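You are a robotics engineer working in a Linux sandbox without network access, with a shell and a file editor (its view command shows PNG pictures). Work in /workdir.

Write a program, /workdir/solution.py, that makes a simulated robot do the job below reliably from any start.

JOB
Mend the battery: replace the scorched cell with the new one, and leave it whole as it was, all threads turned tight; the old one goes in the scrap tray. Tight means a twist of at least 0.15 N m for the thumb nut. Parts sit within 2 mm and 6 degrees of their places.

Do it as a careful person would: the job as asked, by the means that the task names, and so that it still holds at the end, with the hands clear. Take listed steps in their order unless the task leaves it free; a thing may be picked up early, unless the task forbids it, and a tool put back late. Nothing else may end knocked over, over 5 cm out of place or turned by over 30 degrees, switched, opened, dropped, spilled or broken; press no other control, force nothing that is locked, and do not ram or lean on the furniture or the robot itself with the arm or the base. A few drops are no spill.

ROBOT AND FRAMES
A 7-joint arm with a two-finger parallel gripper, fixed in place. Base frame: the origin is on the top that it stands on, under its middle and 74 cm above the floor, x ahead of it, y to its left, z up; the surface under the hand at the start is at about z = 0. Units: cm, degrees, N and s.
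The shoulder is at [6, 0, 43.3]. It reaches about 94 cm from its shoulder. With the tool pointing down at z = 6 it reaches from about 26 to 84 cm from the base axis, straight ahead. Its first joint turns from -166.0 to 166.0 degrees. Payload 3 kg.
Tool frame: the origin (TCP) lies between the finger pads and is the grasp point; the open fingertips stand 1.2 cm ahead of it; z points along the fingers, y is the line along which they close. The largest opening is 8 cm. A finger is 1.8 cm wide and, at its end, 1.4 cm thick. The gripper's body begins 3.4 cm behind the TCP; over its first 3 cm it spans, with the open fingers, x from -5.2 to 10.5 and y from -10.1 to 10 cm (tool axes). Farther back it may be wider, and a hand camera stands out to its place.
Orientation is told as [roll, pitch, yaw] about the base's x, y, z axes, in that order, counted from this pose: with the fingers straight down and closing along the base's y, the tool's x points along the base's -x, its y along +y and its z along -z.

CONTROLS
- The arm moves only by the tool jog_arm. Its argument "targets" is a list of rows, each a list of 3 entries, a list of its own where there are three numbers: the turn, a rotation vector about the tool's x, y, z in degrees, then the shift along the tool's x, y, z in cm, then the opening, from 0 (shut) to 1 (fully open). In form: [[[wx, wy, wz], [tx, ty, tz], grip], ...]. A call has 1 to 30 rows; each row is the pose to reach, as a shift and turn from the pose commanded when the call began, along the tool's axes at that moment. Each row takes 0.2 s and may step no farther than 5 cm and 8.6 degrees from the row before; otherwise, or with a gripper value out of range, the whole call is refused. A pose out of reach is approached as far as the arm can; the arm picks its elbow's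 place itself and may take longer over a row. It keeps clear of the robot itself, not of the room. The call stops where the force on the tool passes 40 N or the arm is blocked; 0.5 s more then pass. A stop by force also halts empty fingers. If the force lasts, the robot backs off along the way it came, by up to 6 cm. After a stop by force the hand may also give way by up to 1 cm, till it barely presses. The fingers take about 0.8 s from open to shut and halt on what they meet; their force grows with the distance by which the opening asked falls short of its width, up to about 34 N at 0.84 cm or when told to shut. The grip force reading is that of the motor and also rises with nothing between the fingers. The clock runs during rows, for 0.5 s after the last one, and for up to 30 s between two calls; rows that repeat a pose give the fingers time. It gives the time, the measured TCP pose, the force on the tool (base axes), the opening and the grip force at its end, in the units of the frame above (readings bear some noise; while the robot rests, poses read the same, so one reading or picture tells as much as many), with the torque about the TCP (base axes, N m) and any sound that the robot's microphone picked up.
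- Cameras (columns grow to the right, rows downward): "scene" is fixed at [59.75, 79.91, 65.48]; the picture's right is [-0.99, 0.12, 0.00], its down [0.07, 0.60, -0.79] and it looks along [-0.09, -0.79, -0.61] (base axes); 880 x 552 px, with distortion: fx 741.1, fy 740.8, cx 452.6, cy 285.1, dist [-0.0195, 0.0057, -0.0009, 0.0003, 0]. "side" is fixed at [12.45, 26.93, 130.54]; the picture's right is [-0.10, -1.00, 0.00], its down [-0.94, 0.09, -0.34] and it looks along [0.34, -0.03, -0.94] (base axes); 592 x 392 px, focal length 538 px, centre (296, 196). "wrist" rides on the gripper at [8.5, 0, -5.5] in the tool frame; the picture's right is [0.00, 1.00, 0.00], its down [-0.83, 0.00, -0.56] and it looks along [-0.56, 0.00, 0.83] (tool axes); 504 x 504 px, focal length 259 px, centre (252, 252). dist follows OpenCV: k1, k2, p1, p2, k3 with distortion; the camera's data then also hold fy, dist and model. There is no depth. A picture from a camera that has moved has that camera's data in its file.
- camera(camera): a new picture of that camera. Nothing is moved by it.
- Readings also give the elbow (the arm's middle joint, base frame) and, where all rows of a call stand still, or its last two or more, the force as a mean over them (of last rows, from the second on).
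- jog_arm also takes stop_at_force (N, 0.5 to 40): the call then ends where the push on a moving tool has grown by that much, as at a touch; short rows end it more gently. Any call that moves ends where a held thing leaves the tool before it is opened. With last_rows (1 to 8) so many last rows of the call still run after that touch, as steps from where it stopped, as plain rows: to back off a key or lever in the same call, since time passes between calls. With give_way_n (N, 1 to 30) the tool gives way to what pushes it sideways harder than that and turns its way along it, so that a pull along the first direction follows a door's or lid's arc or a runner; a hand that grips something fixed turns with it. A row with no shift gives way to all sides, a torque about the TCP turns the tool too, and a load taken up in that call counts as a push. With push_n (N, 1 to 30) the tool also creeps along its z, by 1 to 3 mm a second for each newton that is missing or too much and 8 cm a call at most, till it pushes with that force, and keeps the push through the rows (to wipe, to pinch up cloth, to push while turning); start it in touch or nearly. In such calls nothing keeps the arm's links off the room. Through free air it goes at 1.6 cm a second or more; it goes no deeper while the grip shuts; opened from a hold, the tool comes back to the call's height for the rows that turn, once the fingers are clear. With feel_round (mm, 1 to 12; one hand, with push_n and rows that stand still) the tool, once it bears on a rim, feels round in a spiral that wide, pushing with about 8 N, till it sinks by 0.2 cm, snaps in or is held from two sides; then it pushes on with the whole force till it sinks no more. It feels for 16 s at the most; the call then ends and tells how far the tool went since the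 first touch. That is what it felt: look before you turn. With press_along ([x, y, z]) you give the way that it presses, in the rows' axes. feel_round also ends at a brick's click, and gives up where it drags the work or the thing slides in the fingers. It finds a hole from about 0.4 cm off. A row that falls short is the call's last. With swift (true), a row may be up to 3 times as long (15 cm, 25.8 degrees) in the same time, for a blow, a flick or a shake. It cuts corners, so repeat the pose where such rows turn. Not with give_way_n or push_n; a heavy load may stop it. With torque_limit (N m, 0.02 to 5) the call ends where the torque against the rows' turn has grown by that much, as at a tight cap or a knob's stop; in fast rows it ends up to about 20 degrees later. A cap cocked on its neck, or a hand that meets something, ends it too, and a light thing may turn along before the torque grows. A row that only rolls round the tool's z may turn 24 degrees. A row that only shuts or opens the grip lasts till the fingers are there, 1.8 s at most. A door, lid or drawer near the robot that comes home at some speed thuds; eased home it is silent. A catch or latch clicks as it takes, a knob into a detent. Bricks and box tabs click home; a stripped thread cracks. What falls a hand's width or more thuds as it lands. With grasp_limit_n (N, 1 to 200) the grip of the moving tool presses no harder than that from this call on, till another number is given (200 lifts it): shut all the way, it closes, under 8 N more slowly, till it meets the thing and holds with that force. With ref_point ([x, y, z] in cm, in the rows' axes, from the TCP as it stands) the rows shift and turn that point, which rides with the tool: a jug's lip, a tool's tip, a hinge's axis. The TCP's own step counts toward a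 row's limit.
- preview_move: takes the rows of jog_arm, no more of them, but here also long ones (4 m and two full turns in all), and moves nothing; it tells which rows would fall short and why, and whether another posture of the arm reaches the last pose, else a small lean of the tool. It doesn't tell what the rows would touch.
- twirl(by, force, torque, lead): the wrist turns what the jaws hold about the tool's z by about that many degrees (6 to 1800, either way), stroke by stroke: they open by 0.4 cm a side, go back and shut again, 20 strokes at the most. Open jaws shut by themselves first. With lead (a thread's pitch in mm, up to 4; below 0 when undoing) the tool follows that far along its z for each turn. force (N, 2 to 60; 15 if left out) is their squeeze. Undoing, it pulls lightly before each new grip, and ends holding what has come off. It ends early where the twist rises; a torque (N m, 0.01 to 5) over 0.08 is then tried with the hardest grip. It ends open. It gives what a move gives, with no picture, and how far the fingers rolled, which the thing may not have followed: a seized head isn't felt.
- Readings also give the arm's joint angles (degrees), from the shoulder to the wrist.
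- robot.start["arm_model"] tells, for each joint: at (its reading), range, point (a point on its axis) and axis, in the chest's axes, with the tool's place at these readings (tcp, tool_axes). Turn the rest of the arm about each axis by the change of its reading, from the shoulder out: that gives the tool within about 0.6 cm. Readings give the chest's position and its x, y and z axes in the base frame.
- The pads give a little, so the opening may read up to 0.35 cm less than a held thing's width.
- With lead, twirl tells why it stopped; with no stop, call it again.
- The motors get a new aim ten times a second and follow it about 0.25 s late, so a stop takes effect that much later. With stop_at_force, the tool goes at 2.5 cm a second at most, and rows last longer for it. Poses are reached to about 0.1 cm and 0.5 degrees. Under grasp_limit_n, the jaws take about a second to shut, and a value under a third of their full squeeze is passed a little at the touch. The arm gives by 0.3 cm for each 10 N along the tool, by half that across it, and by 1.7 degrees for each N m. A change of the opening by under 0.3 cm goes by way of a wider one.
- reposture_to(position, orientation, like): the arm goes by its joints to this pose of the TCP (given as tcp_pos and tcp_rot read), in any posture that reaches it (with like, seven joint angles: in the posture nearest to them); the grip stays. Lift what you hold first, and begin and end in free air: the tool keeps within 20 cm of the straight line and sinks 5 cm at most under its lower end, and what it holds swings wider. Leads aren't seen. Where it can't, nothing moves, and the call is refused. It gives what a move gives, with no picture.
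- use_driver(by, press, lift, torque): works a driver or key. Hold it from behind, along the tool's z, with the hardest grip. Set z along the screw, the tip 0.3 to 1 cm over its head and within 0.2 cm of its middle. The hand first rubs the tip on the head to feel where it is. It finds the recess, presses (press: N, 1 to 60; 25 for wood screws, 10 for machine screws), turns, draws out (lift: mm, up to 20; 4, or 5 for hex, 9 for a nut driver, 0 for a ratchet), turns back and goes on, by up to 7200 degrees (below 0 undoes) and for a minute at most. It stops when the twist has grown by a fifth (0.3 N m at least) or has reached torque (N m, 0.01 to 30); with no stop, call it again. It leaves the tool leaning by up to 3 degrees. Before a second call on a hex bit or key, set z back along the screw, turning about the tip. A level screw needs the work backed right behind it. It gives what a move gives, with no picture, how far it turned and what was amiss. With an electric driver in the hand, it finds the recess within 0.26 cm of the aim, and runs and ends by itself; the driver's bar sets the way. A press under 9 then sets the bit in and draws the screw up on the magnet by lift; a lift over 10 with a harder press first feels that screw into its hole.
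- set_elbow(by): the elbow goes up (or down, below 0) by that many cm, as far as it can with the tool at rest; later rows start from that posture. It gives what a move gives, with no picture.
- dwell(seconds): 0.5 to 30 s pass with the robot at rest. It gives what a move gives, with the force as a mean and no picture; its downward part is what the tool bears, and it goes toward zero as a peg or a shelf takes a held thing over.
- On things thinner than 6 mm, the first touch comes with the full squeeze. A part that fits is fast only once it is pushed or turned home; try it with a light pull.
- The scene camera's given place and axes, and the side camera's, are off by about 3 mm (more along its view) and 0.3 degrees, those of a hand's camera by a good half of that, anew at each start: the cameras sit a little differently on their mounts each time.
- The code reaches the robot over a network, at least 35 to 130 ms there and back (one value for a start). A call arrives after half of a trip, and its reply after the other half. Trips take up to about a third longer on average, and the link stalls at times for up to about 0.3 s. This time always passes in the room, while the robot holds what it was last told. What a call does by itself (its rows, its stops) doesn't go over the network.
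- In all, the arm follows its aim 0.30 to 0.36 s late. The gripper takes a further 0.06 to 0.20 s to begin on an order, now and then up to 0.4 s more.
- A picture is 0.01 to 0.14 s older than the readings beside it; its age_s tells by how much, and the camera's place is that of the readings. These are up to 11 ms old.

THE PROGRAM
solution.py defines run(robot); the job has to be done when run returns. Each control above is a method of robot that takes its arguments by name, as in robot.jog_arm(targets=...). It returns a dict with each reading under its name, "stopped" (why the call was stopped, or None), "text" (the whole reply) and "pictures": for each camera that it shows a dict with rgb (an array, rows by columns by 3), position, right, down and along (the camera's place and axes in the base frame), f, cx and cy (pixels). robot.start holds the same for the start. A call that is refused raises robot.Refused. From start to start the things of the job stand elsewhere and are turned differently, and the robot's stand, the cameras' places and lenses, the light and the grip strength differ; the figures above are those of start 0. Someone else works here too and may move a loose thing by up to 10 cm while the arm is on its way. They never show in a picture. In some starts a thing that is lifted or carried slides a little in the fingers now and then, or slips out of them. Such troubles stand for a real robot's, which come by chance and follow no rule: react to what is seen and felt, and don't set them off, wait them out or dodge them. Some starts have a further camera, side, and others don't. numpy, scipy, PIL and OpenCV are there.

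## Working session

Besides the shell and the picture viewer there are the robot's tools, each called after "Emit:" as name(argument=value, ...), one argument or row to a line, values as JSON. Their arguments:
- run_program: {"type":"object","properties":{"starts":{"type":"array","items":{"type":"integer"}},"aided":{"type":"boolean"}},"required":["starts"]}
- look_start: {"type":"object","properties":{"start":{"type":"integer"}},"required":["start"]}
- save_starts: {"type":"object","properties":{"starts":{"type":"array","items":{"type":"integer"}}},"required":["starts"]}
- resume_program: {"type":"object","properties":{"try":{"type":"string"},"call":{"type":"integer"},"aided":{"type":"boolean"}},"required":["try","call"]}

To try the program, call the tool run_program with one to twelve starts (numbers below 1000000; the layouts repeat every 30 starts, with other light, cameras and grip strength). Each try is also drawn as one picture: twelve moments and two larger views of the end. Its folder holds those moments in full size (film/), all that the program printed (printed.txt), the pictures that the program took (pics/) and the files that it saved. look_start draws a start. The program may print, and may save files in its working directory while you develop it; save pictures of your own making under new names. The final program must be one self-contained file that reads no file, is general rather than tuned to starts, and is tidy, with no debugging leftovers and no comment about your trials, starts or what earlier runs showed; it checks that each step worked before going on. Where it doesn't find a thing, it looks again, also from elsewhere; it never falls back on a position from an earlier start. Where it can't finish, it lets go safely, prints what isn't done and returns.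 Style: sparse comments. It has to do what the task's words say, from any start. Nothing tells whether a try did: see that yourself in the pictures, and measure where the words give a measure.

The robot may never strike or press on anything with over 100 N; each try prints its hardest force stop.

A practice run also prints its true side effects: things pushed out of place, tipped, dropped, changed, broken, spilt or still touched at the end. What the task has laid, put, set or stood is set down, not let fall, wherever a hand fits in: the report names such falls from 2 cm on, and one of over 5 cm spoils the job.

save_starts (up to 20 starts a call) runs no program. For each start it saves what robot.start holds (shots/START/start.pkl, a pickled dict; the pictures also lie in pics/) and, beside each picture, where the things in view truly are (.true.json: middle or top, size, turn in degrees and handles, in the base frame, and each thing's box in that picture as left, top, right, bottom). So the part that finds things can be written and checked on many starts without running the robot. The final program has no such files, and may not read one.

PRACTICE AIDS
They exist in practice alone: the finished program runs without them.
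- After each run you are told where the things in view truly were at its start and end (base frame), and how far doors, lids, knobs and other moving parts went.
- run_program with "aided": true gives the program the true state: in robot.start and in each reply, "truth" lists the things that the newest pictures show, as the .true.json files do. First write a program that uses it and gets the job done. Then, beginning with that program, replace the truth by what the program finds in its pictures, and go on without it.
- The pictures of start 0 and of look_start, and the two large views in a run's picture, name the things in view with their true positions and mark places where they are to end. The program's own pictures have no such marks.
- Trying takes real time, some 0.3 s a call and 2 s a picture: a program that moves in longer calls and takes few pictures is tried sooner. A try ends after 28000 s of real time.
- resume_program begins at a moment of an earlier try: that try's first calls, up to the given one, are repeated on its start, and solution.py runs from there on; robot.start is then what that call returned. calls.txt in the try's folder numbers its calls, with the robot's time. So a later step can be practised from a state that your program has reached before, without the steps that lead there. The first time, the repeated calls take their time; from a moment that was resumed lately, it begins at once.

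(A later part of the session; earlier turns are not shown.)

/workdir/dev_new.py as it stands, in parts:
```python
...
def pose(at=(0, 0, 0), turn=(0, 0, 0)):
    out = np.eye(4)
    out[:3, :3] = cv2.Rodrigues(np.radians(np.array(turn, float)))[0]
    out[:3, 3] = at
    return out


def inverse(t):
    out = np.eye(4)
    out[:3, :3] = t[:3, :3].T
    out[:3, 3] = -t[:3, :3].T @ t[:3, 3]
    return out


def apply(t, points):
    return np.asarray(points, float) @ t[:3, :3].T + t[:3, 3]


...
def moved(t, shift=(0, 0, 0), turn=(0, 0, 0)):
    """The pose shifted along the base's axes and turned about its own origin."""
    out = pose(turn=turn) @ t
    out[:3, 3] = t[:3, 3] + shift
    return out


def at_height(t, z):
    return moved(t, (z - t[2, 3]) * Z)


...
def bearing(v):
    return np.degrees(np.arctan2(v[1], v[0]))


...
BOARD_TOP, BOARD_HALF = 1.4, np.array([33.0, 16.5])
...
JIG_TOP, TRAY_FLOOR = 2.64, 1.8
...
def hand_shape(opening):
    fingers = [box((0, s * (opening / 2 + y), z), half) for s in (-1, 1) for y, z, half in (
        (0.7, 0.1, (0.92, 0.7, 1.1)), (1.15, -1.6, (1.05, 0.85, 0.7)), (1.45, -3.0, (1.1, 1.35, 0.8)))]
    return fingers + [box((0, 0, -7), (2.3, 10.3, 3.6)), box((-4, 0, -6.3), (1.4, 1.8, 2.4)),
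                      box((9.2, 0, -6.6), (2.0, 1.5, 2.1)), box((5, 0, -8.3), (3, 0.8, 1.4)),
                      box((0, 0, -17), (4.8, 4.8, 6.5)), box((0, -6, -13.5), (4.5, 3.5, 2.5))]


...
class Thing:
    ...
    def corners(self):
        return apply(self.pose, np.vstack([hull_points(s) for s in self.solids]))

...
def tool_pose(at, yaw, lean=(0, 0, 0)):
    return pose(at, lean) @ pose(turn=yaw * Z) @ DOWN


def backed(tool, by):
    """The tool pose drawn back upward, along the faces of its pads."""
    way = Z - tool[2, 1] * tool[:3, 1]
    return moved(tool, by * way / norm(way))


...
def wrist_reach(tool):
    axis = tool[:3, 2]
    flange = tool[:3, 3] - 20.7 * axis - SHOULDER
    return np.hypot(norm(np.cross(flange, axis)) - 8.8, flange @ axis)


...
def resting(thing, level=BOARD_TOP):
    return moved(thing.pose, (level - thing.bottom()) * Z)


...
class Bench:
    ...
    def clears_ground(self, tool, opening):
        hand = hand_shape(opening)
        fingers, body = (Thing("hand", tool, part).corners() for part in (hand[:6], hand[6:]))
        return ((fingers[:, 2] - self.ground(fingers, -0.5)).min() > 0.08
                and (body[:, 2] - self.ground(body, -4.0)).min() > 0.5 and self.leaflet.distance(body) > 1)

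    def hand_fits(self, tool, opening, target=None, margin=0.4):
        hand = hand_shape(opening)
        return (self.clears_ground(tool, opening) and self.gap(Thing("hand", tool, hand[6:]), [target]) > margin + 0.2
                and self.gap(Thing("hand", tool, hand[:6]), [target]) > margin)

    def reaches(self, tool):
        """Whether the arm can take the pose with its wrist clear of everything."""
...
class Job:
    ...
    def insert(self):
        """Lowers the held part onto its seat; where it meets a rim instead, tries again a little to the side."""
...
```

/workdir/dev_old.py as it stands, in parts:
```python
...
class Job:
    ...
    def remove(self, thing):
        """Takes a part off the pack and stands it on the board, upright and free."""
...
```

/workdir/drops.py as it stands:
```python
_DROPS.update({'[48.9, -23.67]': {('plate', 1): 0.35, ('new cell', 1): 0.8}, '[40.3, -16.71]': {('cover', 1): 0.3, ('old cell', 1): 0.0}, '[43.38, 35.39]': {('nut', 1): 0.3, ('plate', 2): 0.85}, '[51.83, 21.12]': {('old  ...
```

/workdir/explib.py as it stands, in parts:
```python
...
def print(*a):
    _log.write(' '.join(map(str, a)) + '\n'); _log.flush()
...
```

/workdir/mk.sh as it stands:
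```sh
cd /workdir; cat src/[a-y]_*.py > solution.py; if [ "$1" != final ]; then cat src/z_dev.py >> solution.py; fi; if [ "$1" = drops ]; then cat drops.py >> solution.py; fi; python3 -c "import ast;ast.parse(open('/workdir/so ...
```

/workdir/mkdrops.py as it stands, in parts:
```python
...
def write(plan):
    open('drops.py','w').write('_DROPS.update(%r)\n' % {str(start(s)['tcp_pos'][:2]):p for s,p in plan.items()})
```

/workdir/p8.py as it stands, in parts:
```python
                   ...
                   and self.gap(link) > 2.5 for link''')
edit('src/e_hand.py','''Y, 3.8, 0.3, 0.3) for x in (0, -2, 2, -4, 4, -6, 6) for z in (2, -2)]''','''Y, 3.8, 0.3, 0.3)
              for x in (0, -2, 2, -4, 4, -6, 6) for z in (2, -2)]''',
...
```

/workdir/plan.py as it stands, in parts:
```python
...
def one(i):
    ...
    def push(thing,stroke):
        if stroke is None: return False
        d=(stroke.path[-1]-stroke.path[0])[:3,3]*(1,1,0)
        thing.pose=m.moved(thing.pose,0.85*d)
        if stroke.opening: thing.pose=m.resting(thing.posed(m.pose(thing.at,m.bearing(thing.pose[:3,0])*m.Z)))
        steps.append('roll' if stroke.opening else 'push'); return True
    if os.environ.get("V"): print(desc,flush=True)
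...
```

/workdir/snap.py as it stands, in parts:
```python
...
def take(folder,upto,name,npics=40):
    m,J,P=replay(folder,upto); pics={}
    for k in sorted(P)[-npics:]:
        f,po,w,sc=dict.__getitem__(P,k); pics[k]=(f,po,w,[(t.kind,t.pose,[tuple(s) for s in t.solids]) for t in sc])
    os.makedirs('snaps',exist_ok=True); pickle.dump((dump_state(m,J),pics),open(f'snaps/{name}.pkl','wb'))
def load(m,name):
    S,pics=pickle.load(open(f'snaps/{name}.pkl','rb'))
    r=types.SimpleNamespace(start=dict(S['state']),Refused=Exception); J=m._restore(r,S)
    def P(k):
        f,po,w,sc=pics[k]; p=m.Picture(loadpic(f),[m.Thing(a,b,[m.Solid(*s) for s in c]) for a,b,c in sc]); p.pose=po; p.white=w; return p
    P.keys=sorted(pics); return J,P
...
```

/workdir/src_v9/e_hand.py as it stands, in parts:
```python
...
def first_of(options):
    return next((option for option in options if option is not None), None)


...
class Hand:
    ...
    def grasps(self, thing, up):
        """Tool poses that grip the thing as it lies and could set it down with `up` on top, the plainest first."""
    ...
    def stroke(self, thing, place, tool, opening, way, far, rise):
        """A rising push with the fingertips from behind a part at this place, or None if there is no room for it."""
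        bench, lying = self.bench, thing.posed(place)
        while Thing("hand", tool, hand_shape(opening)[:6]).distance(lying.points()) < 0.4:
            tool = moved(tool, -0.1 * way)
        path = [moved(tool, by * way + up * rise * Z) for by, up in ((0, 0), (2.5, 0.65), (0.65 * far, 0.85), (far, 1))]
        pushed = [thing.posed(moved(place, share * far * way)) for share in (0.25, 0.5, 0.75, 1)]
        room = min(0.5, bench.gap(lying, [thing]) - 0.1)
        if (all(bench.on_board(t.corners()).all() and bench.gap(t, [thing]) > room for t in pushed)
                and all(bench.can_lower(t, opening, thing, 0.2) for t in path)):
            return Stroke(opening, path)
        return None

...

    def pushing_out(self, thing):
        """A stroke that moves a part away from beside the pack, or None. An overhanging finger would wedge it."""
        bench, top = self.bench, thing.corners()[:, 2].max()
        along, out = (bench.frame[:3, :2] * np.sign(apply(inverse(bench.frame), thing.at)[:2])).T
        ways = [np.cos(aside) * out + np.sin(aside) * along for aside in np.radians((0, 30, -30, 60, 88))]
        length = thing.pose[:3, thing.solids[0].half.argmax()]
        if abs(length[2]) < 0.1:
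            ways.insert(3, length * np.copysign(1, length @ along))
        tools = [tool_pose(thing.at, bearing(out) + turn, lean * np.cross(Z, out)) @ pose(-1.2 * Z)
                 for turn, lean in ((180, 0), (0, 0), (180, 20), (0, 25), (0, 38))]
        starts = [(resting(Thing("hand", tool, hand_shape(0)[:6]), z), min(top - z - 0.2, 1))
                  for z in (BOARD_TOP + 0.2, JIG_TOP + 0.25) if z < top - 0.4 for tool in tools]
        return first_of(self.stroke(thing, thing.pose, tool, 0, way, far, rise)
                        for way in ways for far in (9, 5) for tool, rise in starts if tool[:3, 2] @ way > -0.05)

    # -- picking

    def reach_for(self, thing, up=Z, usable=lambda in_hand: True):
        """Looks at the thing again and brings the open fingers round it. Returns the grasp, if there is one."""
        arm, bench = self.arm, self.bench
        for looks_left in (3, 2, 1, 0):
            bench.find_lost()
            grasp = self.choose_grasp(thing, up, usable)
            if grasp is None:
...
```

View /workdir/view/m1.png

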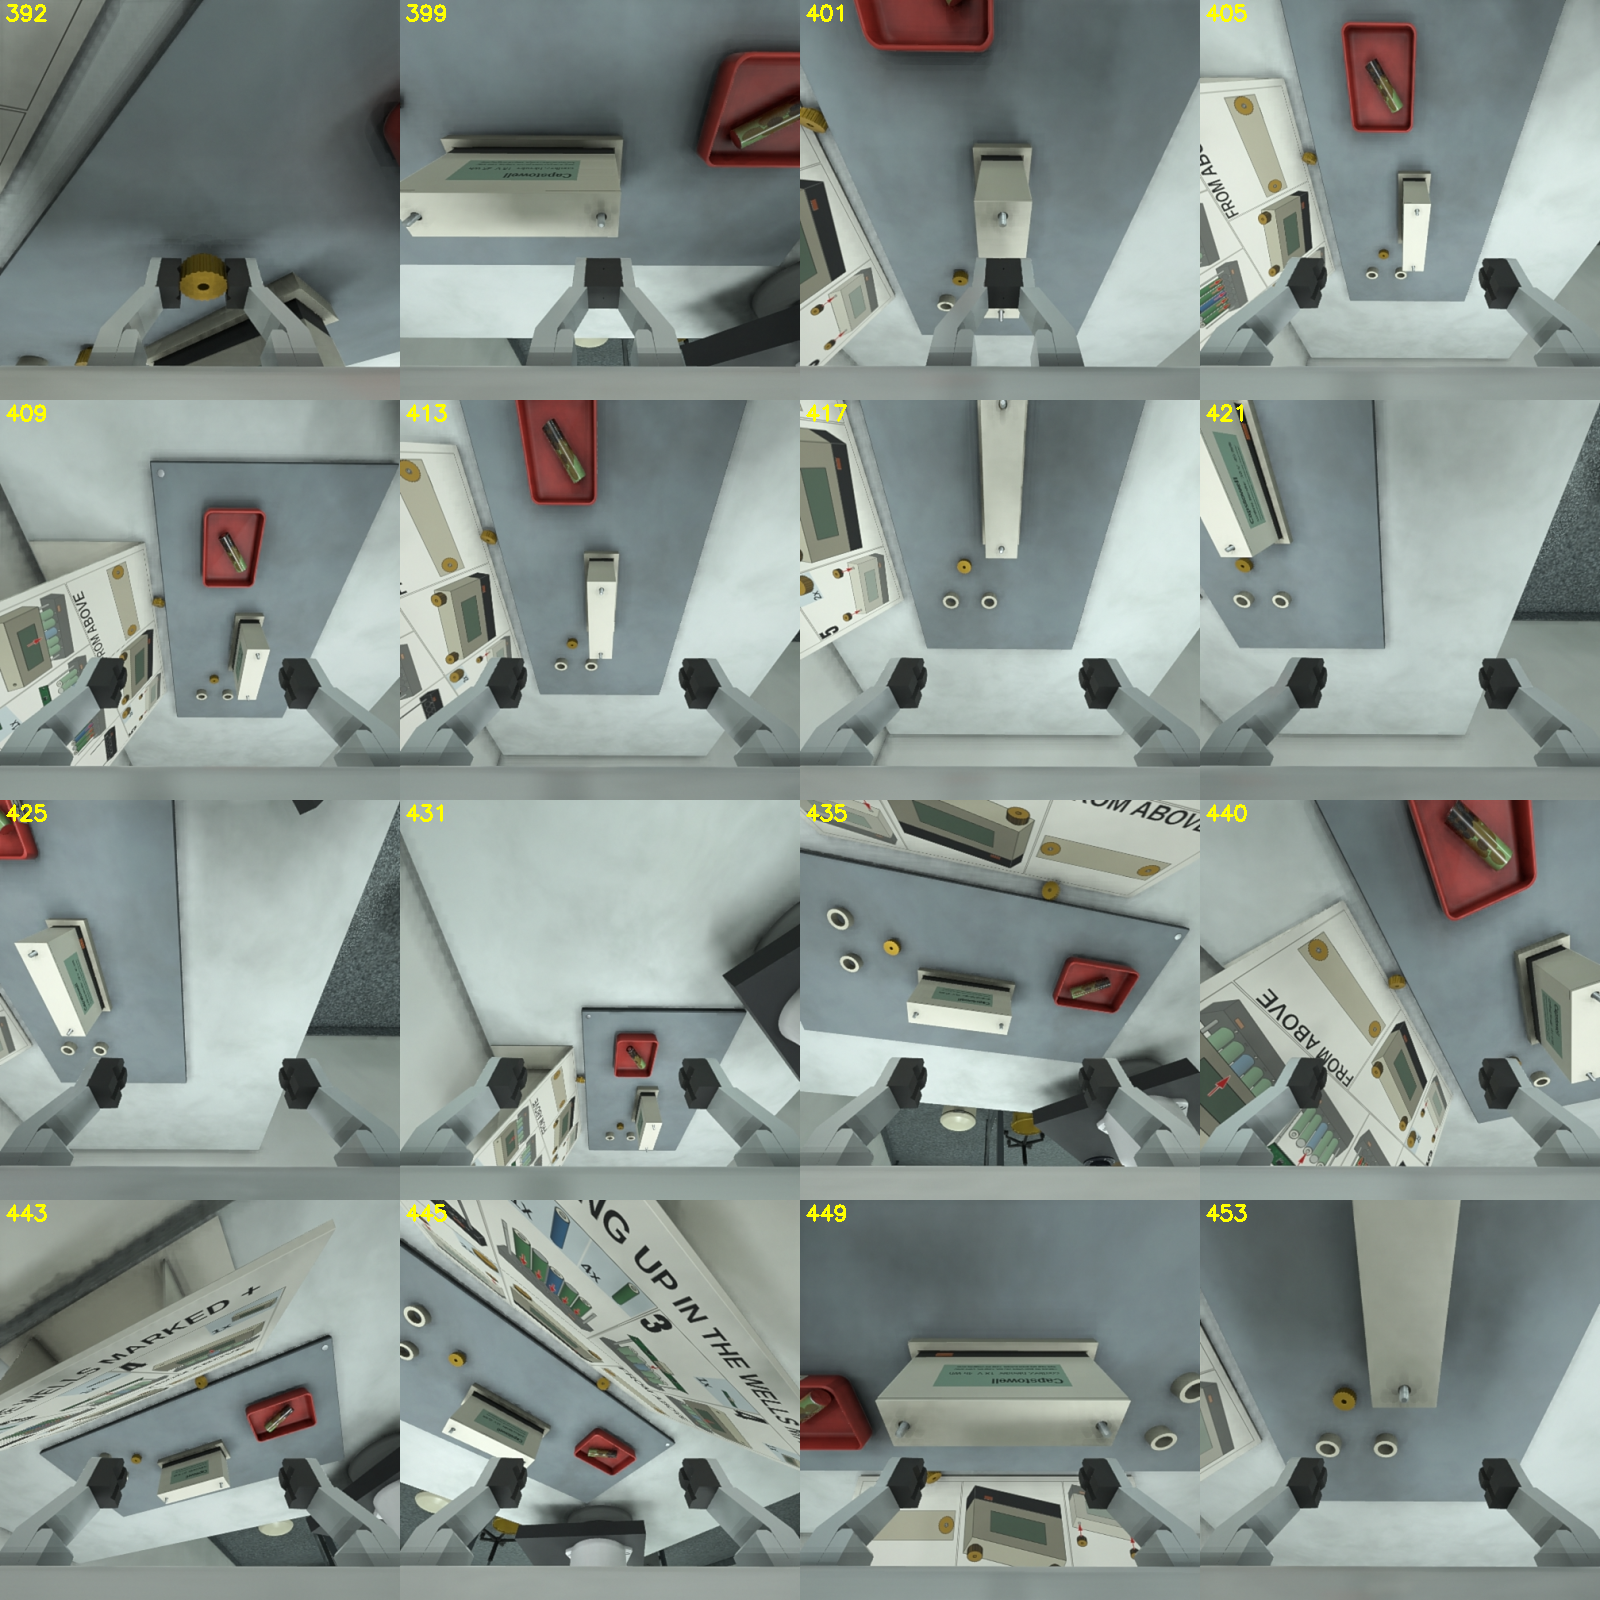

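View /workdir/view/m.png

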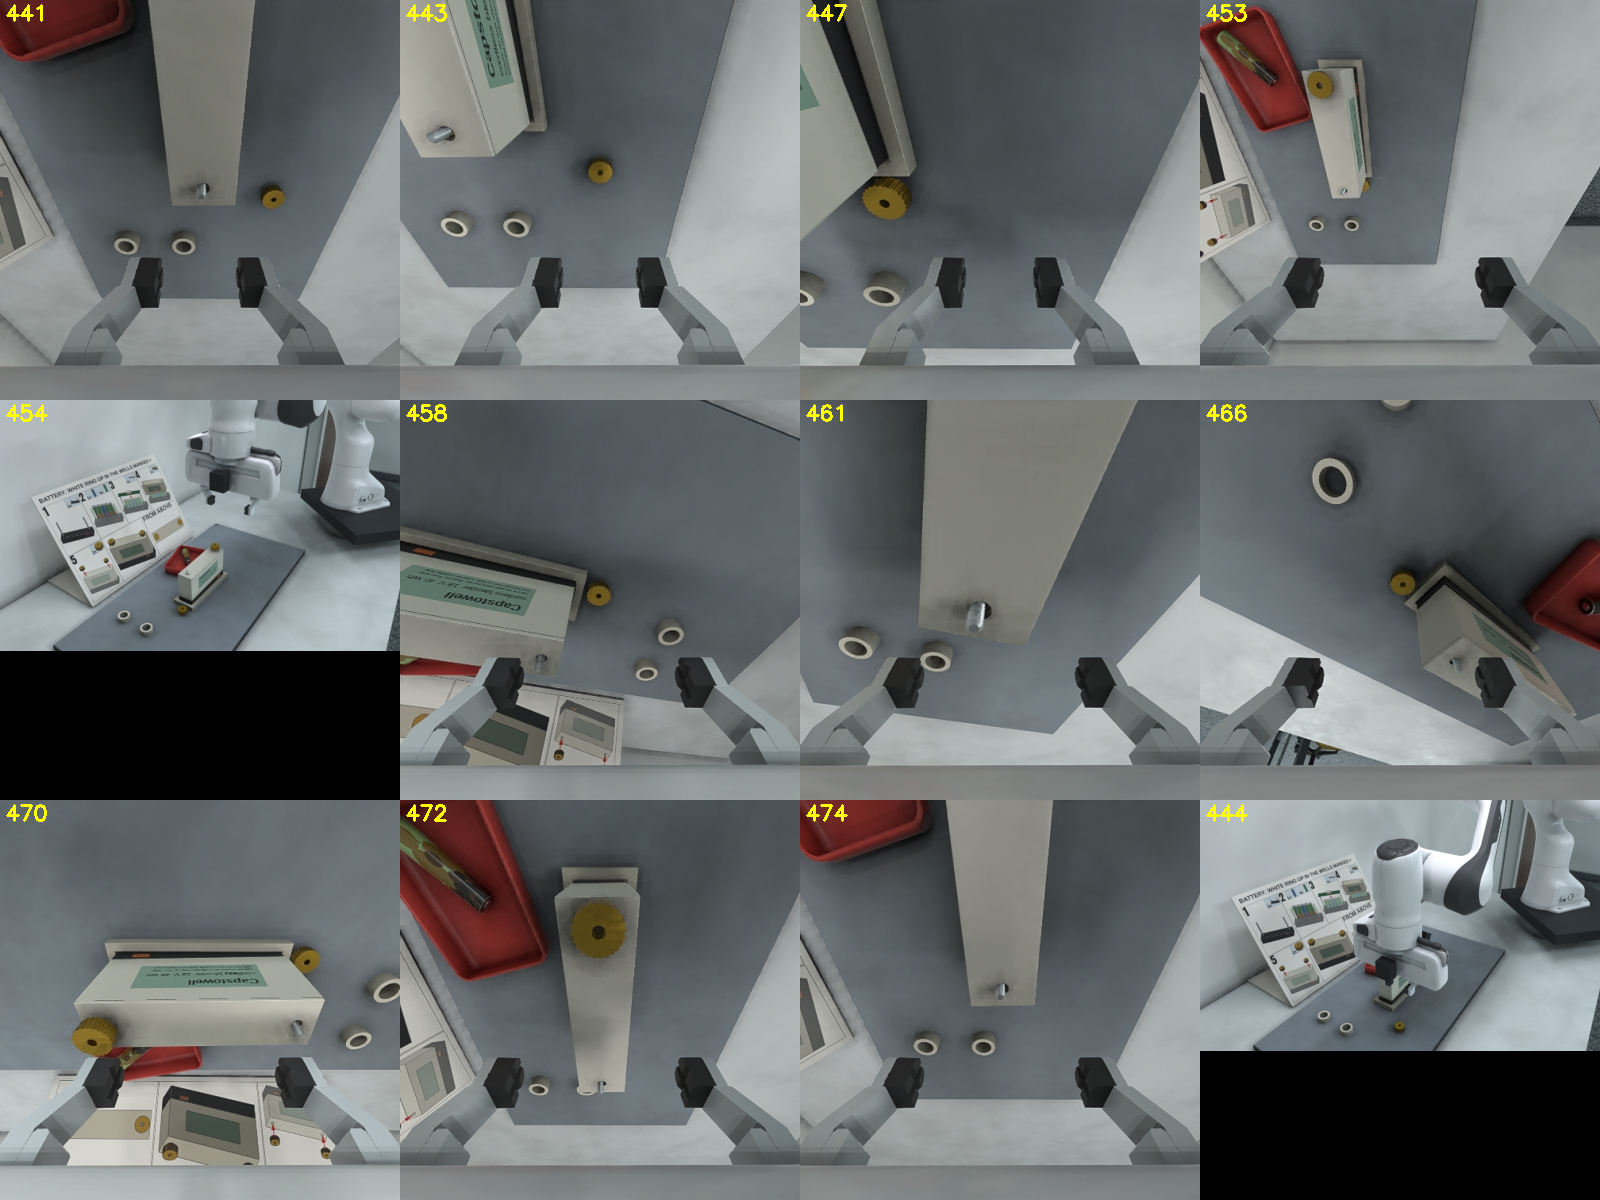

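```bash
cd /workdir && ls snaps; ls -d runs/045* runs/046* | tr '\n' ' '; grep -n "put in the new cell\|STEP" runs/046_start72237/log.txt | head -12 | cut -c1-120; cat > snapall.py <<'EOF'
from snap import *
import re
for d in sorted(glob.glob('runs/045_*'))+sorted(glob.glob('runs/046_*')):
    n=[int(l.split()[0]) for l in open(d+'/calls.txt') if 'dwell' in l]
    try: take(d,n[0]+14,'p'+d.split('start')[1],2)
    except Exception as e: print(d,e)
EOF
(OMP_NUM_THREADS=1 nohup python3 snapall.py > /tmp/snapall.txt 2>&1 &) ; bash mk.sh
```

```text
cling.pkl
l13.pkl
l29.pkl
l6.pkl
lying.pkl
s21.pkl
s23.pkl
s24.pkl
s25.pkl
s26a.pkl
s26b.pkl
s26c.pkl
s28.pkl
s29.pkl
t0.pkl
t22.pkl
t8.pkl
runs/045_start50011 runs/045_start51032 runs/045_start52053 runs/045_start53074 runs/045_start54095 runs/045_start55116 runs/045_start56137 runs/045_start57158 runs/045_start58179 runs/045_start59200 runs/045_start60221 runs/045_start61242 runs/046_start62010 runs/046_start63034 runs/046_start64057 runs/046_start65079 runs/046_start66103 runs/046_start67126 runs/046_start68148 runs/046_start69171 runs/046_start70194 runs/046_start71215 runs/046_start72237 runs/046_start73259 
```

Emit:
run_program(
  starts=[81031,90220],
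)

```text
start 81031: the program ran to its end; ended at 1387 s after 502 calls; force stops 0; side effects: none; picture: runs/049_start81031/film.png
truly, at the start (base frame, cm): new cell middle [53.0, 30.5, 4.7], turned -14.0 degrees; pack cover middle [49.1, 14.5, 7.0], turned -135.0 degrees; thumb nut middle [53.5, 18.9, 11.0], turned -135.0 degrees; thumb nut middle [44.8, 10.1, 11.0], turned -135.0 degrees; pack scrap top [37.5, -4.2, 1.8], turned -135.0 degrees; leaflet middle [68.5, -6.1, 13.3], turned -135.0 degrees; cell holder middle [49.1, 14.5, 6.3], turned -135.0 degrees; scrap tray middle [37.5, -4.2, 2.7], turned -135.0 degrees; grey work board middle [49.1, 14.5, 1.4], turned -135.0 degrees
truly, at the end (base frame, cm): battery cell middle [52.2, 17.5, 5.1], turned -136.0 degrees; battery cell middle [50.6, 16.0, 5.1], turned -135.0 degrees; new cell middle [49.1, 14.4, 5.1], turned -12.0 degrees; battery cell middle [47.6, 13.0, 5.1], turned -135.0 degrees; battery cell middle [46.0, 11.5, 5.1], turned -135.0 degrees; contact plate middle [49.1, 14.5, 9.0], turned -136.0 degrees; pack cover middle [49.2, 14.5, 7.0], turned -136.0 degrees; thumb nut middle [53.5, 18.8, 11.0], turned -92.0 degrees; thumb nut middle [44.7, 10.1, 11.0], turned -29.0 degrees; scorched cell middle [37.1, -4.2, 2.7], turned 166.0 degrees; pack scrap top [37.5, -4.2, 1.8], turned -135.0 degrees; cell holder middle [49.1, 14.5, 6.3], turned -135.0 degrees; grey work board middle [49.1, 14.5, 1.4], turned -135.0 degrees; leaflet middle [68.5, -6.1, 13.3], turned -135.0 degrees; scrap tray middle [37.5, -4.2, 2.7], turned -135.0 degrees
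The battery is mended.

start 90220: the program ran to its end; ended at 1439 s after 509 calls; force stops 0; side effects: none; picture: runs/049_start90220/film.png
truly, at the start (base frame, cm): new cell middle [78.2, 36.9, 4.7], turned -106.0 degrees; pack cover middle [59.7, 25.1, 7.0], turned -135.0 degrees; thumb nut middle [64.1, 29.5, 11.0], turned -135.0 degrees; thumb nut middle [55.4, 20.7, 11.0], turned -135.0 degrees; pack scrap top [62.3, 13.7, 1.8], turned 60.0 degrees; scrap tray middle [62.3, 13.7, 2.7], turned 60.0 degrees; leaflet middle [79.1, 3.9, 13.3], turned -136.0 degrees; cell holder middle [59.7, 25.1, 6.3], turned -135.0 degrees
truly, at the end (base frame, cm): battery cell middle [62.8, 28.1, 5.1], turned -136.0 degrees; battery cell middle [61.2, 26.6, 5.1], turned -135.0 degrees; new cell middle [59.7, 25.1, 5.1], turned -106.0 degrees; battery cell middle [58.2, 23.5, 5.1], turned -135.0 degrees; battery cell middle [56.7, 22.0, 5.1], turned -135.0 degrees; contact plate middle [59.7, 25.1, 9.0], turned -135.0 degrees; pack cover middle [59.8, 25.0, 7.0], turned -135.0 degrees; thumb nut middle [64.1, 29.4, 11.0], turned 87.0 degrees; thumb nut middle [55.3, 20.7, 11.0], turned -4.0 degrees; scorched cell middle [61.9, 11.7, 2.7], turned -1.0 degrees; pack scrap top [62.3, 13.7, 1.8], turned 60.0 degrees; cell holder middle [59.7, 25.1, 6.3], turned -135.0 degrees; grey work board middle [59.7, 25.1, 1.4], turned -135.0 degrees; scrap tray middle [62.3, 13.7, 2.7], turned 60.0 degrees; leaflet middle [79.1, 3.9, 13.3], turned -136.0 degrees
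The battery is mended.
```

```bash
cd /workdir && cp final_048.py solution.py; ls snaps | tr '\n' ' '; cat /tmp/snapall.txt | tail -3; pgrep -af snapall; cat src/d_bench.py | sed -n 1,135p
```

```text
cling.pkl l13.pkl l29.pkl l6.pkl lying.pkl p50011.pkl p51032.pkl p52053.pkl p53074.pkl p54095.pkl p55116.pkl p56137.pkl p57158.pkl p58179.pkl p59200.pkl p60221.pkl p61242.pkl p62010.pkl p63034.pkl p64057.pkl p65079.pkl p66103.pkl p67126.pkl p68148.pkl p69171.pkl p70194.pkl p71215.pkl p72237.pkl p73259.pkl s21.pkl s23.pkl s24.pkl s25.pkl s26a.pkl s26b.pkl s26c.pkl s28.pkl s29.pkl t0.pkl t22.pkl t8.pkl # ---------------------------------------------------------------- what is where

SEAT = {"nut": 11.01, "cover": 7.05, "plate": 8.44, "new cell": 5.05, "old cell": 5.05, "cell": 5.05}
LEAST_PATCH = {"nut": 0.8, "cover": 12, "plate": 2.5, "new cell": 1.2, "old cell": 2.5, "ring": 2, "tray": 12}
ROUND = ("nut", "new cell", "old cell", "ring")
# The ways in which a part can rest, as its own direction that then points up.
RESTS = {
    "nut": [Z, -Z, X, -X, 0.66 * X + 0.75 * Z, 0.66 * -X + 0.75 * Z],
    "cover": [Z, -Z, Y, -Y, X, -X],
    "plate": [Z, -Z, 0.94 * Y + 0.33 * -Z, 0.94 * -Y + 0.33 * -Z],
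    "new cell": [Z, X],
    "old cell": [Z, X],
    "tray": [Z],
}
FLAT, FREE = (0.5, 0.5, 0.001, 0.001, 0.001, 4), (0.5, 0.5, 0.5, 6, 6, 6)
BOARD_POINTS = np.array([(x, y, BOARD_TOP) for x in np.arange(-30, 31, 1.5) for y in np.arange(-15, 16, 1.5)])
OVER_ALL, OVER_PACK = 33.0, 14.5


def resting(thing, level=BOARD_TOP):
    return moved(thing.pose, (level - thing.bottom()) * Z)


def with_up(up):
    """The turn that makes a part's direction point up."""
    return pose(turn=180 * Y if up[2] < -0.999 else swing(up, Z))


def tilt(thing):
    return angle(thing.pose[:3, 2], Z)


def size(thing):
    return thing.solids[0].half.max()


def headroom(thing):
    """A height at which the hand clears a fallen thing, however it lies."""
    return 7 + 2 * size(thing)


def least_quality(thing):
    """The share of its edges that must show for a fit to count; the charred cell shows few."""
    return 0.28 if thing.kind == "old cell" else 0.45


class Bench:
    """The things on the work board, as far as the cameras tell."""

    def __init__(self, arm):
        self.arm = arm
        self.fixed_cameras = [name for name in arm.robot.start["pictures"] if name != "wrist"]
        self.forget()

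    def forget(self):
        self.errors, self.whites, self.polarity = {}, {}, 1
        self.things, self.loose, self.lost = [], [], []
        self.frame = self.leaflet = self.held = self.in_hand = None

    def others(self, *left_out):
        return [t for t in self.things if t not in left_out and t not in self.lost]

    def evidence(self, thing, pictures):
        return Evidence(thing.kind, pictures, self.others(thing) + [self.leaflet])

    def spot(self, x, y, z):
        return apply(self.frame, (x, y, z))

    def on_board(self, points, margin=0.0):
        return (abs(apply(inverse(self.frame), points)[..., :2]) < BOARD_HALF - margin).all(-1)

    def ground(self, points, margin=0.0):
        return BOARD_TOP * self.on_board(points, margin)

    def in_range(self, point):
        before_leaflet = self.front * apply(inverse(self.frame), point)[1] > -BOARD_HALF[1] - 2
        return before_leaflet and self.on_board(point, -25) and 22 < norm((point - SHOULDER)[:2]) < 100

    def in_tray(self, point):
        return (abs(apply(inverse(self.tray.pose), point)[:2]) < (5.4, 3.7)).all()

    def look(self, camera="wrist"):
        picture = self.arm.picture(camera)
        picture.pose = picture.given @ self.errors.get(camera, np.eye(4))
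        if self.frame is not None:
            picture.balance(apply(self.frame, BOARD_POINTS), self.things)
            picture.white[:2] = self.whites.setdefault(camera, picture.white[:2])
        return picture

    def look_from(self, at, yaw):
        self.travel(tool_pose(within_reach(at), yaw))
        return self.look()

    def look_at(self, at, height, yaw):
        """A list with a wrist picture of a point from about this height and side, if the hand gets there."""
        for z, turn in itertools.product((height, height + 4, height + 9, height + 16), (0, 25, -25)):
            back = 0.6 * (z + 5.5 - at[2]) - 8.5
            tool = tool_pose(within_reach(apply(pose(at, (yaw + turn) * Z), (-back, 0, z - at[2]))), yaw + turn)
            if self.reaches(tool) and self.hand_fits(tool, self.arm.opening, margin=1.5):
                self.travel(tool)
                return [self.look()]
        return []

    def look_on(self):
        return [self.look(camera) for camera in self.fixed_cameras]

    # -- clearance

    def gap(self, thing, left_out=()):
        """The room around a thing. A full hand cannot search, so lost things then count where they were last seen."""
        points = np.vstack([t.points() for t in self.others(self.held, *left_out) + (self.lost if self.held else [])])
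        return thing.distance(points[norm(points - thing.at, axis=1) < 19])

    def stands_free(self, thing):
        return tilt(thing) < 7 and thing.bottom() < BOARD_TOP + 0.2 and self.gap(thing, [thing]) > 0.9

    def clears_ground(self, tool, opening):
        hand = hand_shape(opening)
        fingers, body = (Thing("hand", tool, part).corners() for part in (hand[:6], hand[6:]))
        return ((fingers[:, 2] - self.ground(fingers, -0.5)).min() > 0.08
                and (body[:, 2] - self.ground(body, -4.0)).min() > 0.5 and self.leaflet.distance(body) > 1)

    def hand_fits(self, tool, opening, target=None, margin=0.4):
        hand = hand_shape(opening)
        return (self.clears_ground(tool, opening) and self.gap(Thing("hand", tool, hand[6:]), [target]) > margin + 0.2
                and self.gap(Thing("hand", tool, hand[:6]), [target]) > margin)

    def reaches(self, tool):
        """Whether the arm can take the pose with its wrist clear of everything."""
        yaw, lean = yaw_and_lean(tool)
        joints = self.arm.posture(tool) if abs(yaw - middle_yaw(tool[:3, 3])) < YAW_RANGE else None
        if joints is None or norm(lean) < 15:
            return joints is not None
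        return all(link.bottom() > BOARD_TOP + 2.5 and self.leaflet.distance(link.corners()) > 2
                   and self.gap(link) > 2.5 for link in self.arm.links(joints)[:4])
```

```bash
cd /workdir && export OMP_NUM_THREADS=1; for k in "new cell" plate cover; do timeout 180 python3 plan2.py final_048.py "$k" 96 1 | cut -c1-130; done
```

```text
multiprocessing.pool.RemoteTraceback: 
"""
Traceback (most recent call last):
  File "/workdir/plan2.py", line 24, in one
    m,J,t,name=scene(i); b,h,a=J.bench,J.hand,J.arm
               ~~~~~^^^
  File "/workdir/plan2.py", line 9, in scene
    J,_=load(m,name); b=J.bench; b.lost=[]
        ~~~~^^^^^^^^
  File "/workdir/snap.py", line 19, in load
    r=types.SimpleNamespace(start=dict(S['state']),Refused=Exception); J=m._restore(r,S)
                                                                         ^^^^^^^^^^
AttributeError: module 'sol' has no attribute '_restore'
"""

The above exception was the direct cause of the following exception:

Traceback (most recent call last):
  File "/workdir/plan2.py", line 51, in <module>
    for x in Pool(2).imap_unordered(one,range(n)): R.append(x); print(x[2],file=f,flush=True)
             ~~~~~~~~~~~~~~~~~~~~~~^^^^^^^^^^^^^^
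AttributeError: module 'sol' has no attribute '_restore'
multiprocessing.pool.RemoteTraceback: 
"""
Traceback (most recent call last):
  File "/workdir/plan2.py", line 24, in one
    m,J,t,name=scene(i); b,h,a=J.bench,J.hand,J.arm
               ~~~~~^^^
  File "/workdir/plan2.py", line 9, in scene
    J,_=load(m,name); b=J.bench; b.lost=[]
        ~~~~^^^^^^^^
  File "/workdir/snap.py", line 19, in load
    r=types.SimpleNamespace(start=dict(S['state']),Refused=Exception); J=m._restore(r,S)
                                                                         ^^^^^^^^^^
AttributeError: module 'sol' has no attribute '_restore'
"""

The above exception was the direct cause of the following exception:

Traceback (most recent call last):
  File "/workdir/plan2.py", line 51, in <module>
    for x in Pool(2).imap_unordered(one,range(n)): R.append(x); print(x[2],file=f,flush=True)
             ~~~~~~~~~~~~~~~~~~~~~~^^^^^^^^^^^^^^
AttributeError: module 'sol' has no attribute '_restore'
multiprocessing.pool.RemoteTraceback: 
"""
Traceback (most recent call last):
  File "/workdir/plan2.py", line 24, in one
    m,J,t,name=scene(i); b,h,a=J.bench,J.hand,J.arm
               ~~~~~^^^
  File "/workdir/plan2.py", line 9, in scene
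    J,_=load(m,name); b=J.bench; b.lost=[]
        ~~~~^^^^^^^^
  File "/workdir/snap.py", line 19, in load
    r=types.SimpleNamespace(start=dict(S['state']),Refused=Exception); J=m._restore(r,S)
                                                                         ^^^^^^^^^^
AttributeError: module 'sol' has no attribute '_restore'
"""

The above exception was the direct cause of the following exception:

Traceback (most recent call last):
  File "/workdir/plan2.py", line 51, in <module>
    for x in Pool(2).imap_unordered(one,range(n)): R.append(x); print(x[2],file=f,flush=True)
             ~~~~~~~~~~~~~~~~~~~~~~^^^^^^^^^^^^^^
AttributeError: module 'sol' has no attribute '_restore'
```

```bash
cd /workdir && cp dev_new.py dev_old.py; export OMP_NUM_THREADS=1; timeout 300 python3 plan2.py dev_old.py nut 240 1 2>&1 | tail -40| cut -c1-110;  for k in "new cell" plate cover; do timeout 90 python3 plan2.py dev_old.py "$k" 72 1 2>&1 | tail -12| cut -c1-130; done
```

```text
multiprocessing.pool.RemoteTraceback: 
"""
Traceback (most recent call last):
  File "/workdir/plan2.py", line 24, in one
    m,J,t,name=scene(i); b,h,a=J.bench,J.hand,J.arm
               ~~~~~^^^
  File "/workdir/plan2.py", line 11, in scene
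    J.old_cell.pose=b.tray.pose@m.pose(turn=90*m.Y)
    ^^^^^^^^^^^^^^^
AttributeError: 'NoneType' object has no attribute 'pose' and no __dict__ for setting new attributes
"""

The above exception was the direct cause of the following exception:

Traceback (most recent call last):
  File "/workdir/plan2.py", line 51, in <module>
    for x in Pool(2).imap_unordered(one,range(n)): R.append(x); print(x[2],file=f,flush=True)
             ~~~~~~~~~~~~~~~~~~~~~~^^^^^^^^^^^^^^
AttributeError: 'NoneType' object has no attribute 'pose' and no __dict__ for setting new attributes
AttributeError: 'NoneType' object has no attribute 'pose' and no __dict__ for setting new attributes
"""

The above exception was the direct cause of the following exception:

Traceback (most recent call last):
  File "/workdir/plan2.py", line 51, in <module>
    for x in Pool(2).imap_unordered(one,range(n)): R.append(x); print(x[2],file=f,flush=True)
             ~~~~~~~~~~~~~~~~~~~~~~^^^^^^^^^^^^^^
AttributeError: 'NoneType' object has no attribute 'pose' and no __dict__ for setting new attributes
AttributeError: 'NoneType' object has no attribute 'pose' and no __dict__ for setting new attributes
"""

The above exception was the direct cause of the following exception:

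Traceback (most recent call last):
  File "/workdir/plan2.py", line 51, in <module>
    for x in Pool(2).imap_unordered(one,range(n)): R.append(x); print(x[2],file=f,flush=True)
             ~~~~~~~~~~~~~~~~~~~~~~^^^^^^^^^^^^^^
AttributeError: 'NoneType' object has no attribute 'pose' and no __dict__ for setting new attributes
AttributeError: 'NoneType' object has no attribute 'pose' and no __dict__ for setting new attributes
"""

The above exception was the direct cause of the following exception:

Traceback (most recent call last):
  File "/workdir/plan2.py", line 51, in <module>
    for x in Pool(2).imap_unordered(one,range(n)): R.append(x); print(x[2],file=f,flush=True)
             ~~~~~~~~~~~~~~~~~~~~~~^^^^^^^^^^^^^^
AttributeError: 'NoneType' object has no attribute 'pose' and no __dict__ for setting new attributes
```

```bash
cd /workdir && python3 - <<'EOF'
import pickle,glob,os
for p in glob.glob('snaps/p*.pkl'):
    S=pickle.load(open(p,'rb'))[0]
    if S['old'] is None: os.remove(p); print('rm',p)
EOF
export OMP_NUM_THREADS=1; timeout 300 python3 plan2.py dev_old.py nut 240 1 2>&1 | tail -40| cut -c1-110;  for k in "new cell" plate cover; do timeout 90 python3 plan2.py dev_old.py "$k" 72 1 2>&1 | tail -12| cut -c1-130; done
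```

```text
rm snaps/p53074.pkl
dev_old.py nut {'ok': 231, 'LOOP': 0, 'STUCK': 9} steps [169  62] slowest 11
   49 p54095 [10.   0.4] up [-0.  0.  1.] STUCK [] 8s
   79 p61242 [-12.5 -13.6] up [0. 0. 1.] STUCK [] 3s
   164 p54095 [-11.5   1. ] up [ 0. -0.  1.] STUCK [] 11s
   169 p59200 [11.2  1.7] up [-0. -0.  1.] STUCK [] 8s
   171 p61242 [ 4.2 -4.8] up [-0. -0.  1.] STUCK [] 9s
   182 p72237 [-10.8   1.4] up [-0.  0.  1.] STUCK [] 10s
   187 p54095 [-9.8 -1.3] up [ 0. -0.  1.] STUCK [] 10s
   210 p54095 [-10.1   0.6] up [ 0. -0.  1.] STUCK [] 10s
   221 p65079 [-10.8  -2.1] up [-0.  0.  1.] STUCK [] 10s
dev_old.py new cell {'ok': 68, 'LOOP': 0, 'STUCK': 4} steps [63  5] slowest 4
   8 p59200 [ 27.1 -11.6] up [0. 0. 1.] STUCK [] 3s
   30 p58179 [31.5 -7.6] up [0. 0. 1.] STUCK [] 3s
   31 p59200 [ 25.  -11.5] up [0. 0. 1.] STUCK [] 3s
   62 p67126 [30.1  7.5] up [0. 0. 1.] STUCK [] 3s
dev_old.py plate {'ok': 72, 'LOOP': 0, 'STUCK': 0} steps [62  9  1] slowest 5
dev_old.py cover {'ok': 72, 'LOOP': 0, 'STUCK': 0} steps [72] slowest 1
```

```bash
cd /workdir && python3 - <<'EOF'
p='src/e_hand.py'; s=open(p).read()
i=s.index("    def pushing_out(self"); j=s.index("    # -- picking")
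new='''    def pushing_out(self, thing):
        """A stroke that moves a part away from the pack's side or end, with the shut fingers or one open, or None."""
        end, side = (self.bench.frame[:3, :2] * np.sign(apply(inverse(self.bench.frame), thing.at)[:2])).T
        return first_of(self.pushing(thing, out, along, opening, lengths)
                        for lengths in ((9, 5), (2.4,)) for opening in (0, 7.9)
                        for out, along in ((side, end), (end, side)))

    def pushing(self, thing, out, along, opening, lengths):
        """A stroke that goes out from a face of the pack, or along it. An overhanging finger would wedge the part."""
        top = thing.corners()[:, 2].max()
        ways = [np.cos(aside) * out + np.sin(aside) * along for aside in np.radians((0, 30, -30, 60, 88))]
        length = thing.pose[:3, thing.solids[0].half.argmax()]
        if abs(length[2]) < 0.1 and thing.kind != "nut":
            ways.insert(3, length * np.copysign(1, length @ along))
        tools = [tool_pose(thing.at, bearing(out) + turn, lean * np.cross(Z, out)) @ pose((0, finger, -1.2))
                 for turn, lean in ((180, 0), (0, 0), (180, 20), (0, 25), (0, 38), (0, 12))
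                 for finger in ((opening / 2 + 0.7, -opening / 2 - 0.7) if opening else (0,))]
        starts = [(resting(Thing("hand", tool, hand_shape(opening)[:6]), z), min(top - z - 0.2, 1))
                  for z in (BOARD_TOP + 0.2, JIG_TOP + 0.25) if z < top - 0.4 for tool in tools]
        return first_of(self.stroke(thing, thing.pose, tool, opening, way, far, rise)
                        for way in ways for far in lengths for tool, rise in starts if tool[:3, 2] @ way > -0.05)

'''
s=s[:i]+new+s[j:]
old="""        path = [moved(tool, by * way + up * rise * Z) for by, up in ((0, 0), (2.5, 0.65), (0.65 * far, 0.85), (far, 1))]
"""
assert old in s
s=s.replace(old,"""        path = [moved(tool, by * way + up * rise * Z)
                for by, up in ((0, 0), (min(2.5, far / 2), 0.65), (0.65 * far, 0.85), (far, 1))]
""")
open(p,'w').write(s)
EOF
bash mk.sh && cp solution.py dev_new.py && cp final_048.py solution.py
sed -i 's/imap_unordered(one,range(n))/imap_unordered(one,eval(os.environ.get("CASES","range(n)")))/' plan2.py
export OMP_NUM_THREADS=1; CASES=49,79,164,169,171,182,187,210,221 timeout 300 python3 plan2.py dev_new.py nut 240 1 2>&1 | tail -10| cut -c1-110; cat /tmp/plan_dev_new.py_nut.txt
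```

```text
dev_new.py nut {'ok': 3, 'LOOP': 0, 'STUCK': 6} steps [0 2 1] slowest 16
   79 p61242 [-12.5 -13.6] up [0. 0. 1.] STUCK [] 3s
   164 p54095 [-11.5   1. ] up [ 0. -0.  1.] STUCK [] 15s
   171 p61242 [ 4.2 -4.8] up [-0. -0.  1.] STUCK [] 14s
   182 p72237 [-10.8   1.4] up [-0.  0.  1.] STUCK [] 14s
   187 p54095 [-9.8 -1.3] up [ 0. -0.  1.] STUCK [] 14s
   210 p54095 [-10.1   0.6] up [ 0. -0.  1.] STUCK [] 13s
79 p61242 [-12.5 -13.6] up [0. 0. 1.] STUCK [] 3s
49 p54095 [10.   0.4] up [-0.  0.  1.] ok ['roll', '0'] 16s
164 p54095 [-11.5   1. ] up [ 0. -0.  1.] STUCK [] 15s
169 p59200 [11.2  1.7] up [-0. -0.  1.] ok ['roll'] 9s
171 p61242 [ 4.2 -4.8] up [-0. -0.  1.] STUCK [] 14s
182 p72237 [-10.8   1.4] up [-0.  0.  1.] STUCK [] 14s
187 p54095 [-9.8 -1.3] up [ 0. -0.  1.] STUCK [] 14s
210 p54095 [-10.1   0.6] up [ 0. -0.  1.] STUCK [] 13s
221 p65079 [-10.8  -2.1] up [-0.  0.  1.] ok ['roll'] 13s
```

```bash
cd /workdir && sed -i 's/for lengths in ((9, 5), (2.4,))/for lengths in ((9, 5), (3.6, 3, 2.4))/; s/np.radians((0, 30, -30, 60, 88))/np.radians((0, 30, -30, 60, 88, -88))/; s/(0, 25), (0, 38), (0, 12))/(0, 25), (0, 38), (180, 10), (0, 12))/' src/e_hand.py; bash mk.sh && cp solution.py dev_new.py && cp final_048.py solution.py
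sed -i "s/steps.append('roll' if stroke.opening else 'push')/steps.append(f'push{stroke.opening}:{np.linalg.norm(d):.1f}')/; s/thing.pose=m.moved(thing.pose,0.85\*d)/thing.pose=m.moved(thing.pose,d*(1-0.45\/np.linalg.norm(d)))/" plan2.py
export OMP_NUM_THREADS=1; CASES=49,164,169,182,187,210,221 timeout 300 python3 plan2.py dev_new.py nut 240 1 2>&1 | tail -10| cut -c1-110; cat /tmp/plan_dev_new.py_nut.txt
cat > why.py <<'EOF'
import sys
cases=eval(sys.argv[4]); sys.argv=['p',sys.argv[1],sys.argv[2],'1',sys.argv[3]]
from plan2 import *
from collections import Counter
for i in cases:
    m,J,t,name=scene(i); b,h=J.bench,J.hand
    print(i,name,m.apply(m.inverse(b.frame),t.at).round(1),b.frame[:2,3].round(),[(o.kind,*map(round,m.apply(m.inverse(b.frame),o.at)[:2]),round(m.bearing(o.pose[:3,0])-b.yaw)) for o in b.things+[b.leaflet] if o.kind in('tray','nut','leaflet','plate','cover')])
    C=Counter()
    for g in h.grasps(t,t.pose[2,:3]):
        tool=g.tool; op=g.grip.width+m.SPARE
        k=(all(21.5 < m.wrist_reach(m.at_height(tool, z)) < 70.5 for z in (tool[2, 3], 12, 19)),b.clears_ground(tool,op),all(b.hand_fits(m.backed(tool, by), op, t, 0.12) for by in (0, 2, 4, 6)))
        if all(k): k+=(b.reaches(tool),b.reaches(m.at_height(tool,16)))
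        C[''.join(str(int(x)) for x in k)]+=1
    print('   ',dict(C))
EOF
python3 why.py dev_new.py nut 1 79,171; grep -n -B2 -A22 "def find_leaflet" src/*.py | cut -d- -f3- | cut -c1-130; grep -n "leaflet" src/*.py | cut -c1-170
```

```text
dev_new.py nut {'ok': 7, 'LOOP': 0, 'STUCK': 0} steps [0 4 2 0 0 0 1] slowest 115
   182 p72237 [-10.8   1.4] up [-0.  0.  1.] ok ['push7.9:3.6', 'push7.9:3.6', 'push7.9:3.6', 'push7.9:3.6', '
49 p54095 [10.   0.4] up [-0.  0.  1.] ok ['push7.9:5.0'] 14s
164 p54095 [-11.5   1. ] up [ 0. -0.  1.] ok ['push7.9:3.6'] 23s
169 p59200 [11.2  1.7] up [-0. -0.  1.] ok ['push7.9:9.0'] 11s
187 p54095 [-9.8 -1.3] up [ 0. -0.  1.] ok ['push7.9:3.6', 'push7.9:9.0'] 36s
210 p54095 [-10.1   0.6] up [ 0. -0.  1.] ok ['push7.9:3.0', 'push7.9:5.0'] 35s
221 p65079 [-10.8  -2.1] up [-0.  0.  1.] ok ['push7.9:5.0'] 15s
182 p72237 [-10.8   1.4] up [-0.  0.  1.] ok ['push7.9:3.6', 'push7.9:3.6', 'push7.9:3.6', 'push7.9:3.6', 'push7.9:3.6', '0'] 115s
79 p61242 [-12.5 -13.6   2.1] [56. 29.] [('cover', 0, 0, 0), ('nut', -13, -14, 135), ('nut', 12, -6, -119), ('tray', -4, -10, 11), ('plate', 0, 0, 0), ('leaflet', 0, -18, 0)]
    {'100': 448, '110': 56}
171 p61242 [ 4.2 -4.8  2.1] [56. 29.] [('cover', 0, 0, 0), ('nut', -6, 0, 0), ('nut', 4, -5, -120), ('tray', -4, -10, 11), ('plate', 0, 0, 0), ('leaflet', 0, -18, 0)]
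    {'110': 345, '100': 123, '010': 10, '000': 26}
src/b_vision.py:323:    "gold": ("nut", "old cell", "leaflet"),
src/b_vision.py:324:    "red": ("leaflet",),
src/b_vision.py:325:    "blue": ("leaflet",),
src/b_vision.py:326:    "green": ("cell", "old cell", "cover", "plate", "leaflet"),
src/b_vision.py:327:    "beige": ("jig", "ring", "cover", "plate", "cell", "old cell", "new cell", "nut", "tray", "holder", "leaflet"),
src/b_vision.py:328:    "burnt": ("holder", "cell", "plate", "nut", "ring", "jig", "cover", "leaflet"),
src/d_bench.py:58:        self.frame = self.leaflet = self.held = self.in_hand = None
src/d_bench.py:64:        return Evidence(thing.kind, pictures, self.others(thing) + [self.leaflet])
src/d_bench.py:76:        before_leaflet = self.front * apply(inverse(self.frame), point)[1] > -BOARD_HALF[1] - 2
src/d_bench.py:77:        return before_leaflet and self.on_board(point, -25) and 22 < norm((point - SHOULDER)[:2]) < 100
src/d_bench.py:121:                and (body[:, 2] - self.ground(body, -4.0)).min() > 0.5 and self.leaflet.distance(body) > 1)
src/d_bench.py:134:        return all(link.bottom() > BOARD_TOP + 2.5 and self.leaflet.distance(link.corners()) > 2
src/d_bench.py:209:        # The leaflet leans back from the board's long edge and faces the scene camera.
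src/d_bench.py:211:        self.leaflet = Thing("leaflet", frame @ pose(-17.8 * self.front * Y, 26 * self.front * X),
src/z_dev.py:35:                    if 'centre' not in q or q['name'] in ('leaflet', 'grey work board'): continue
```

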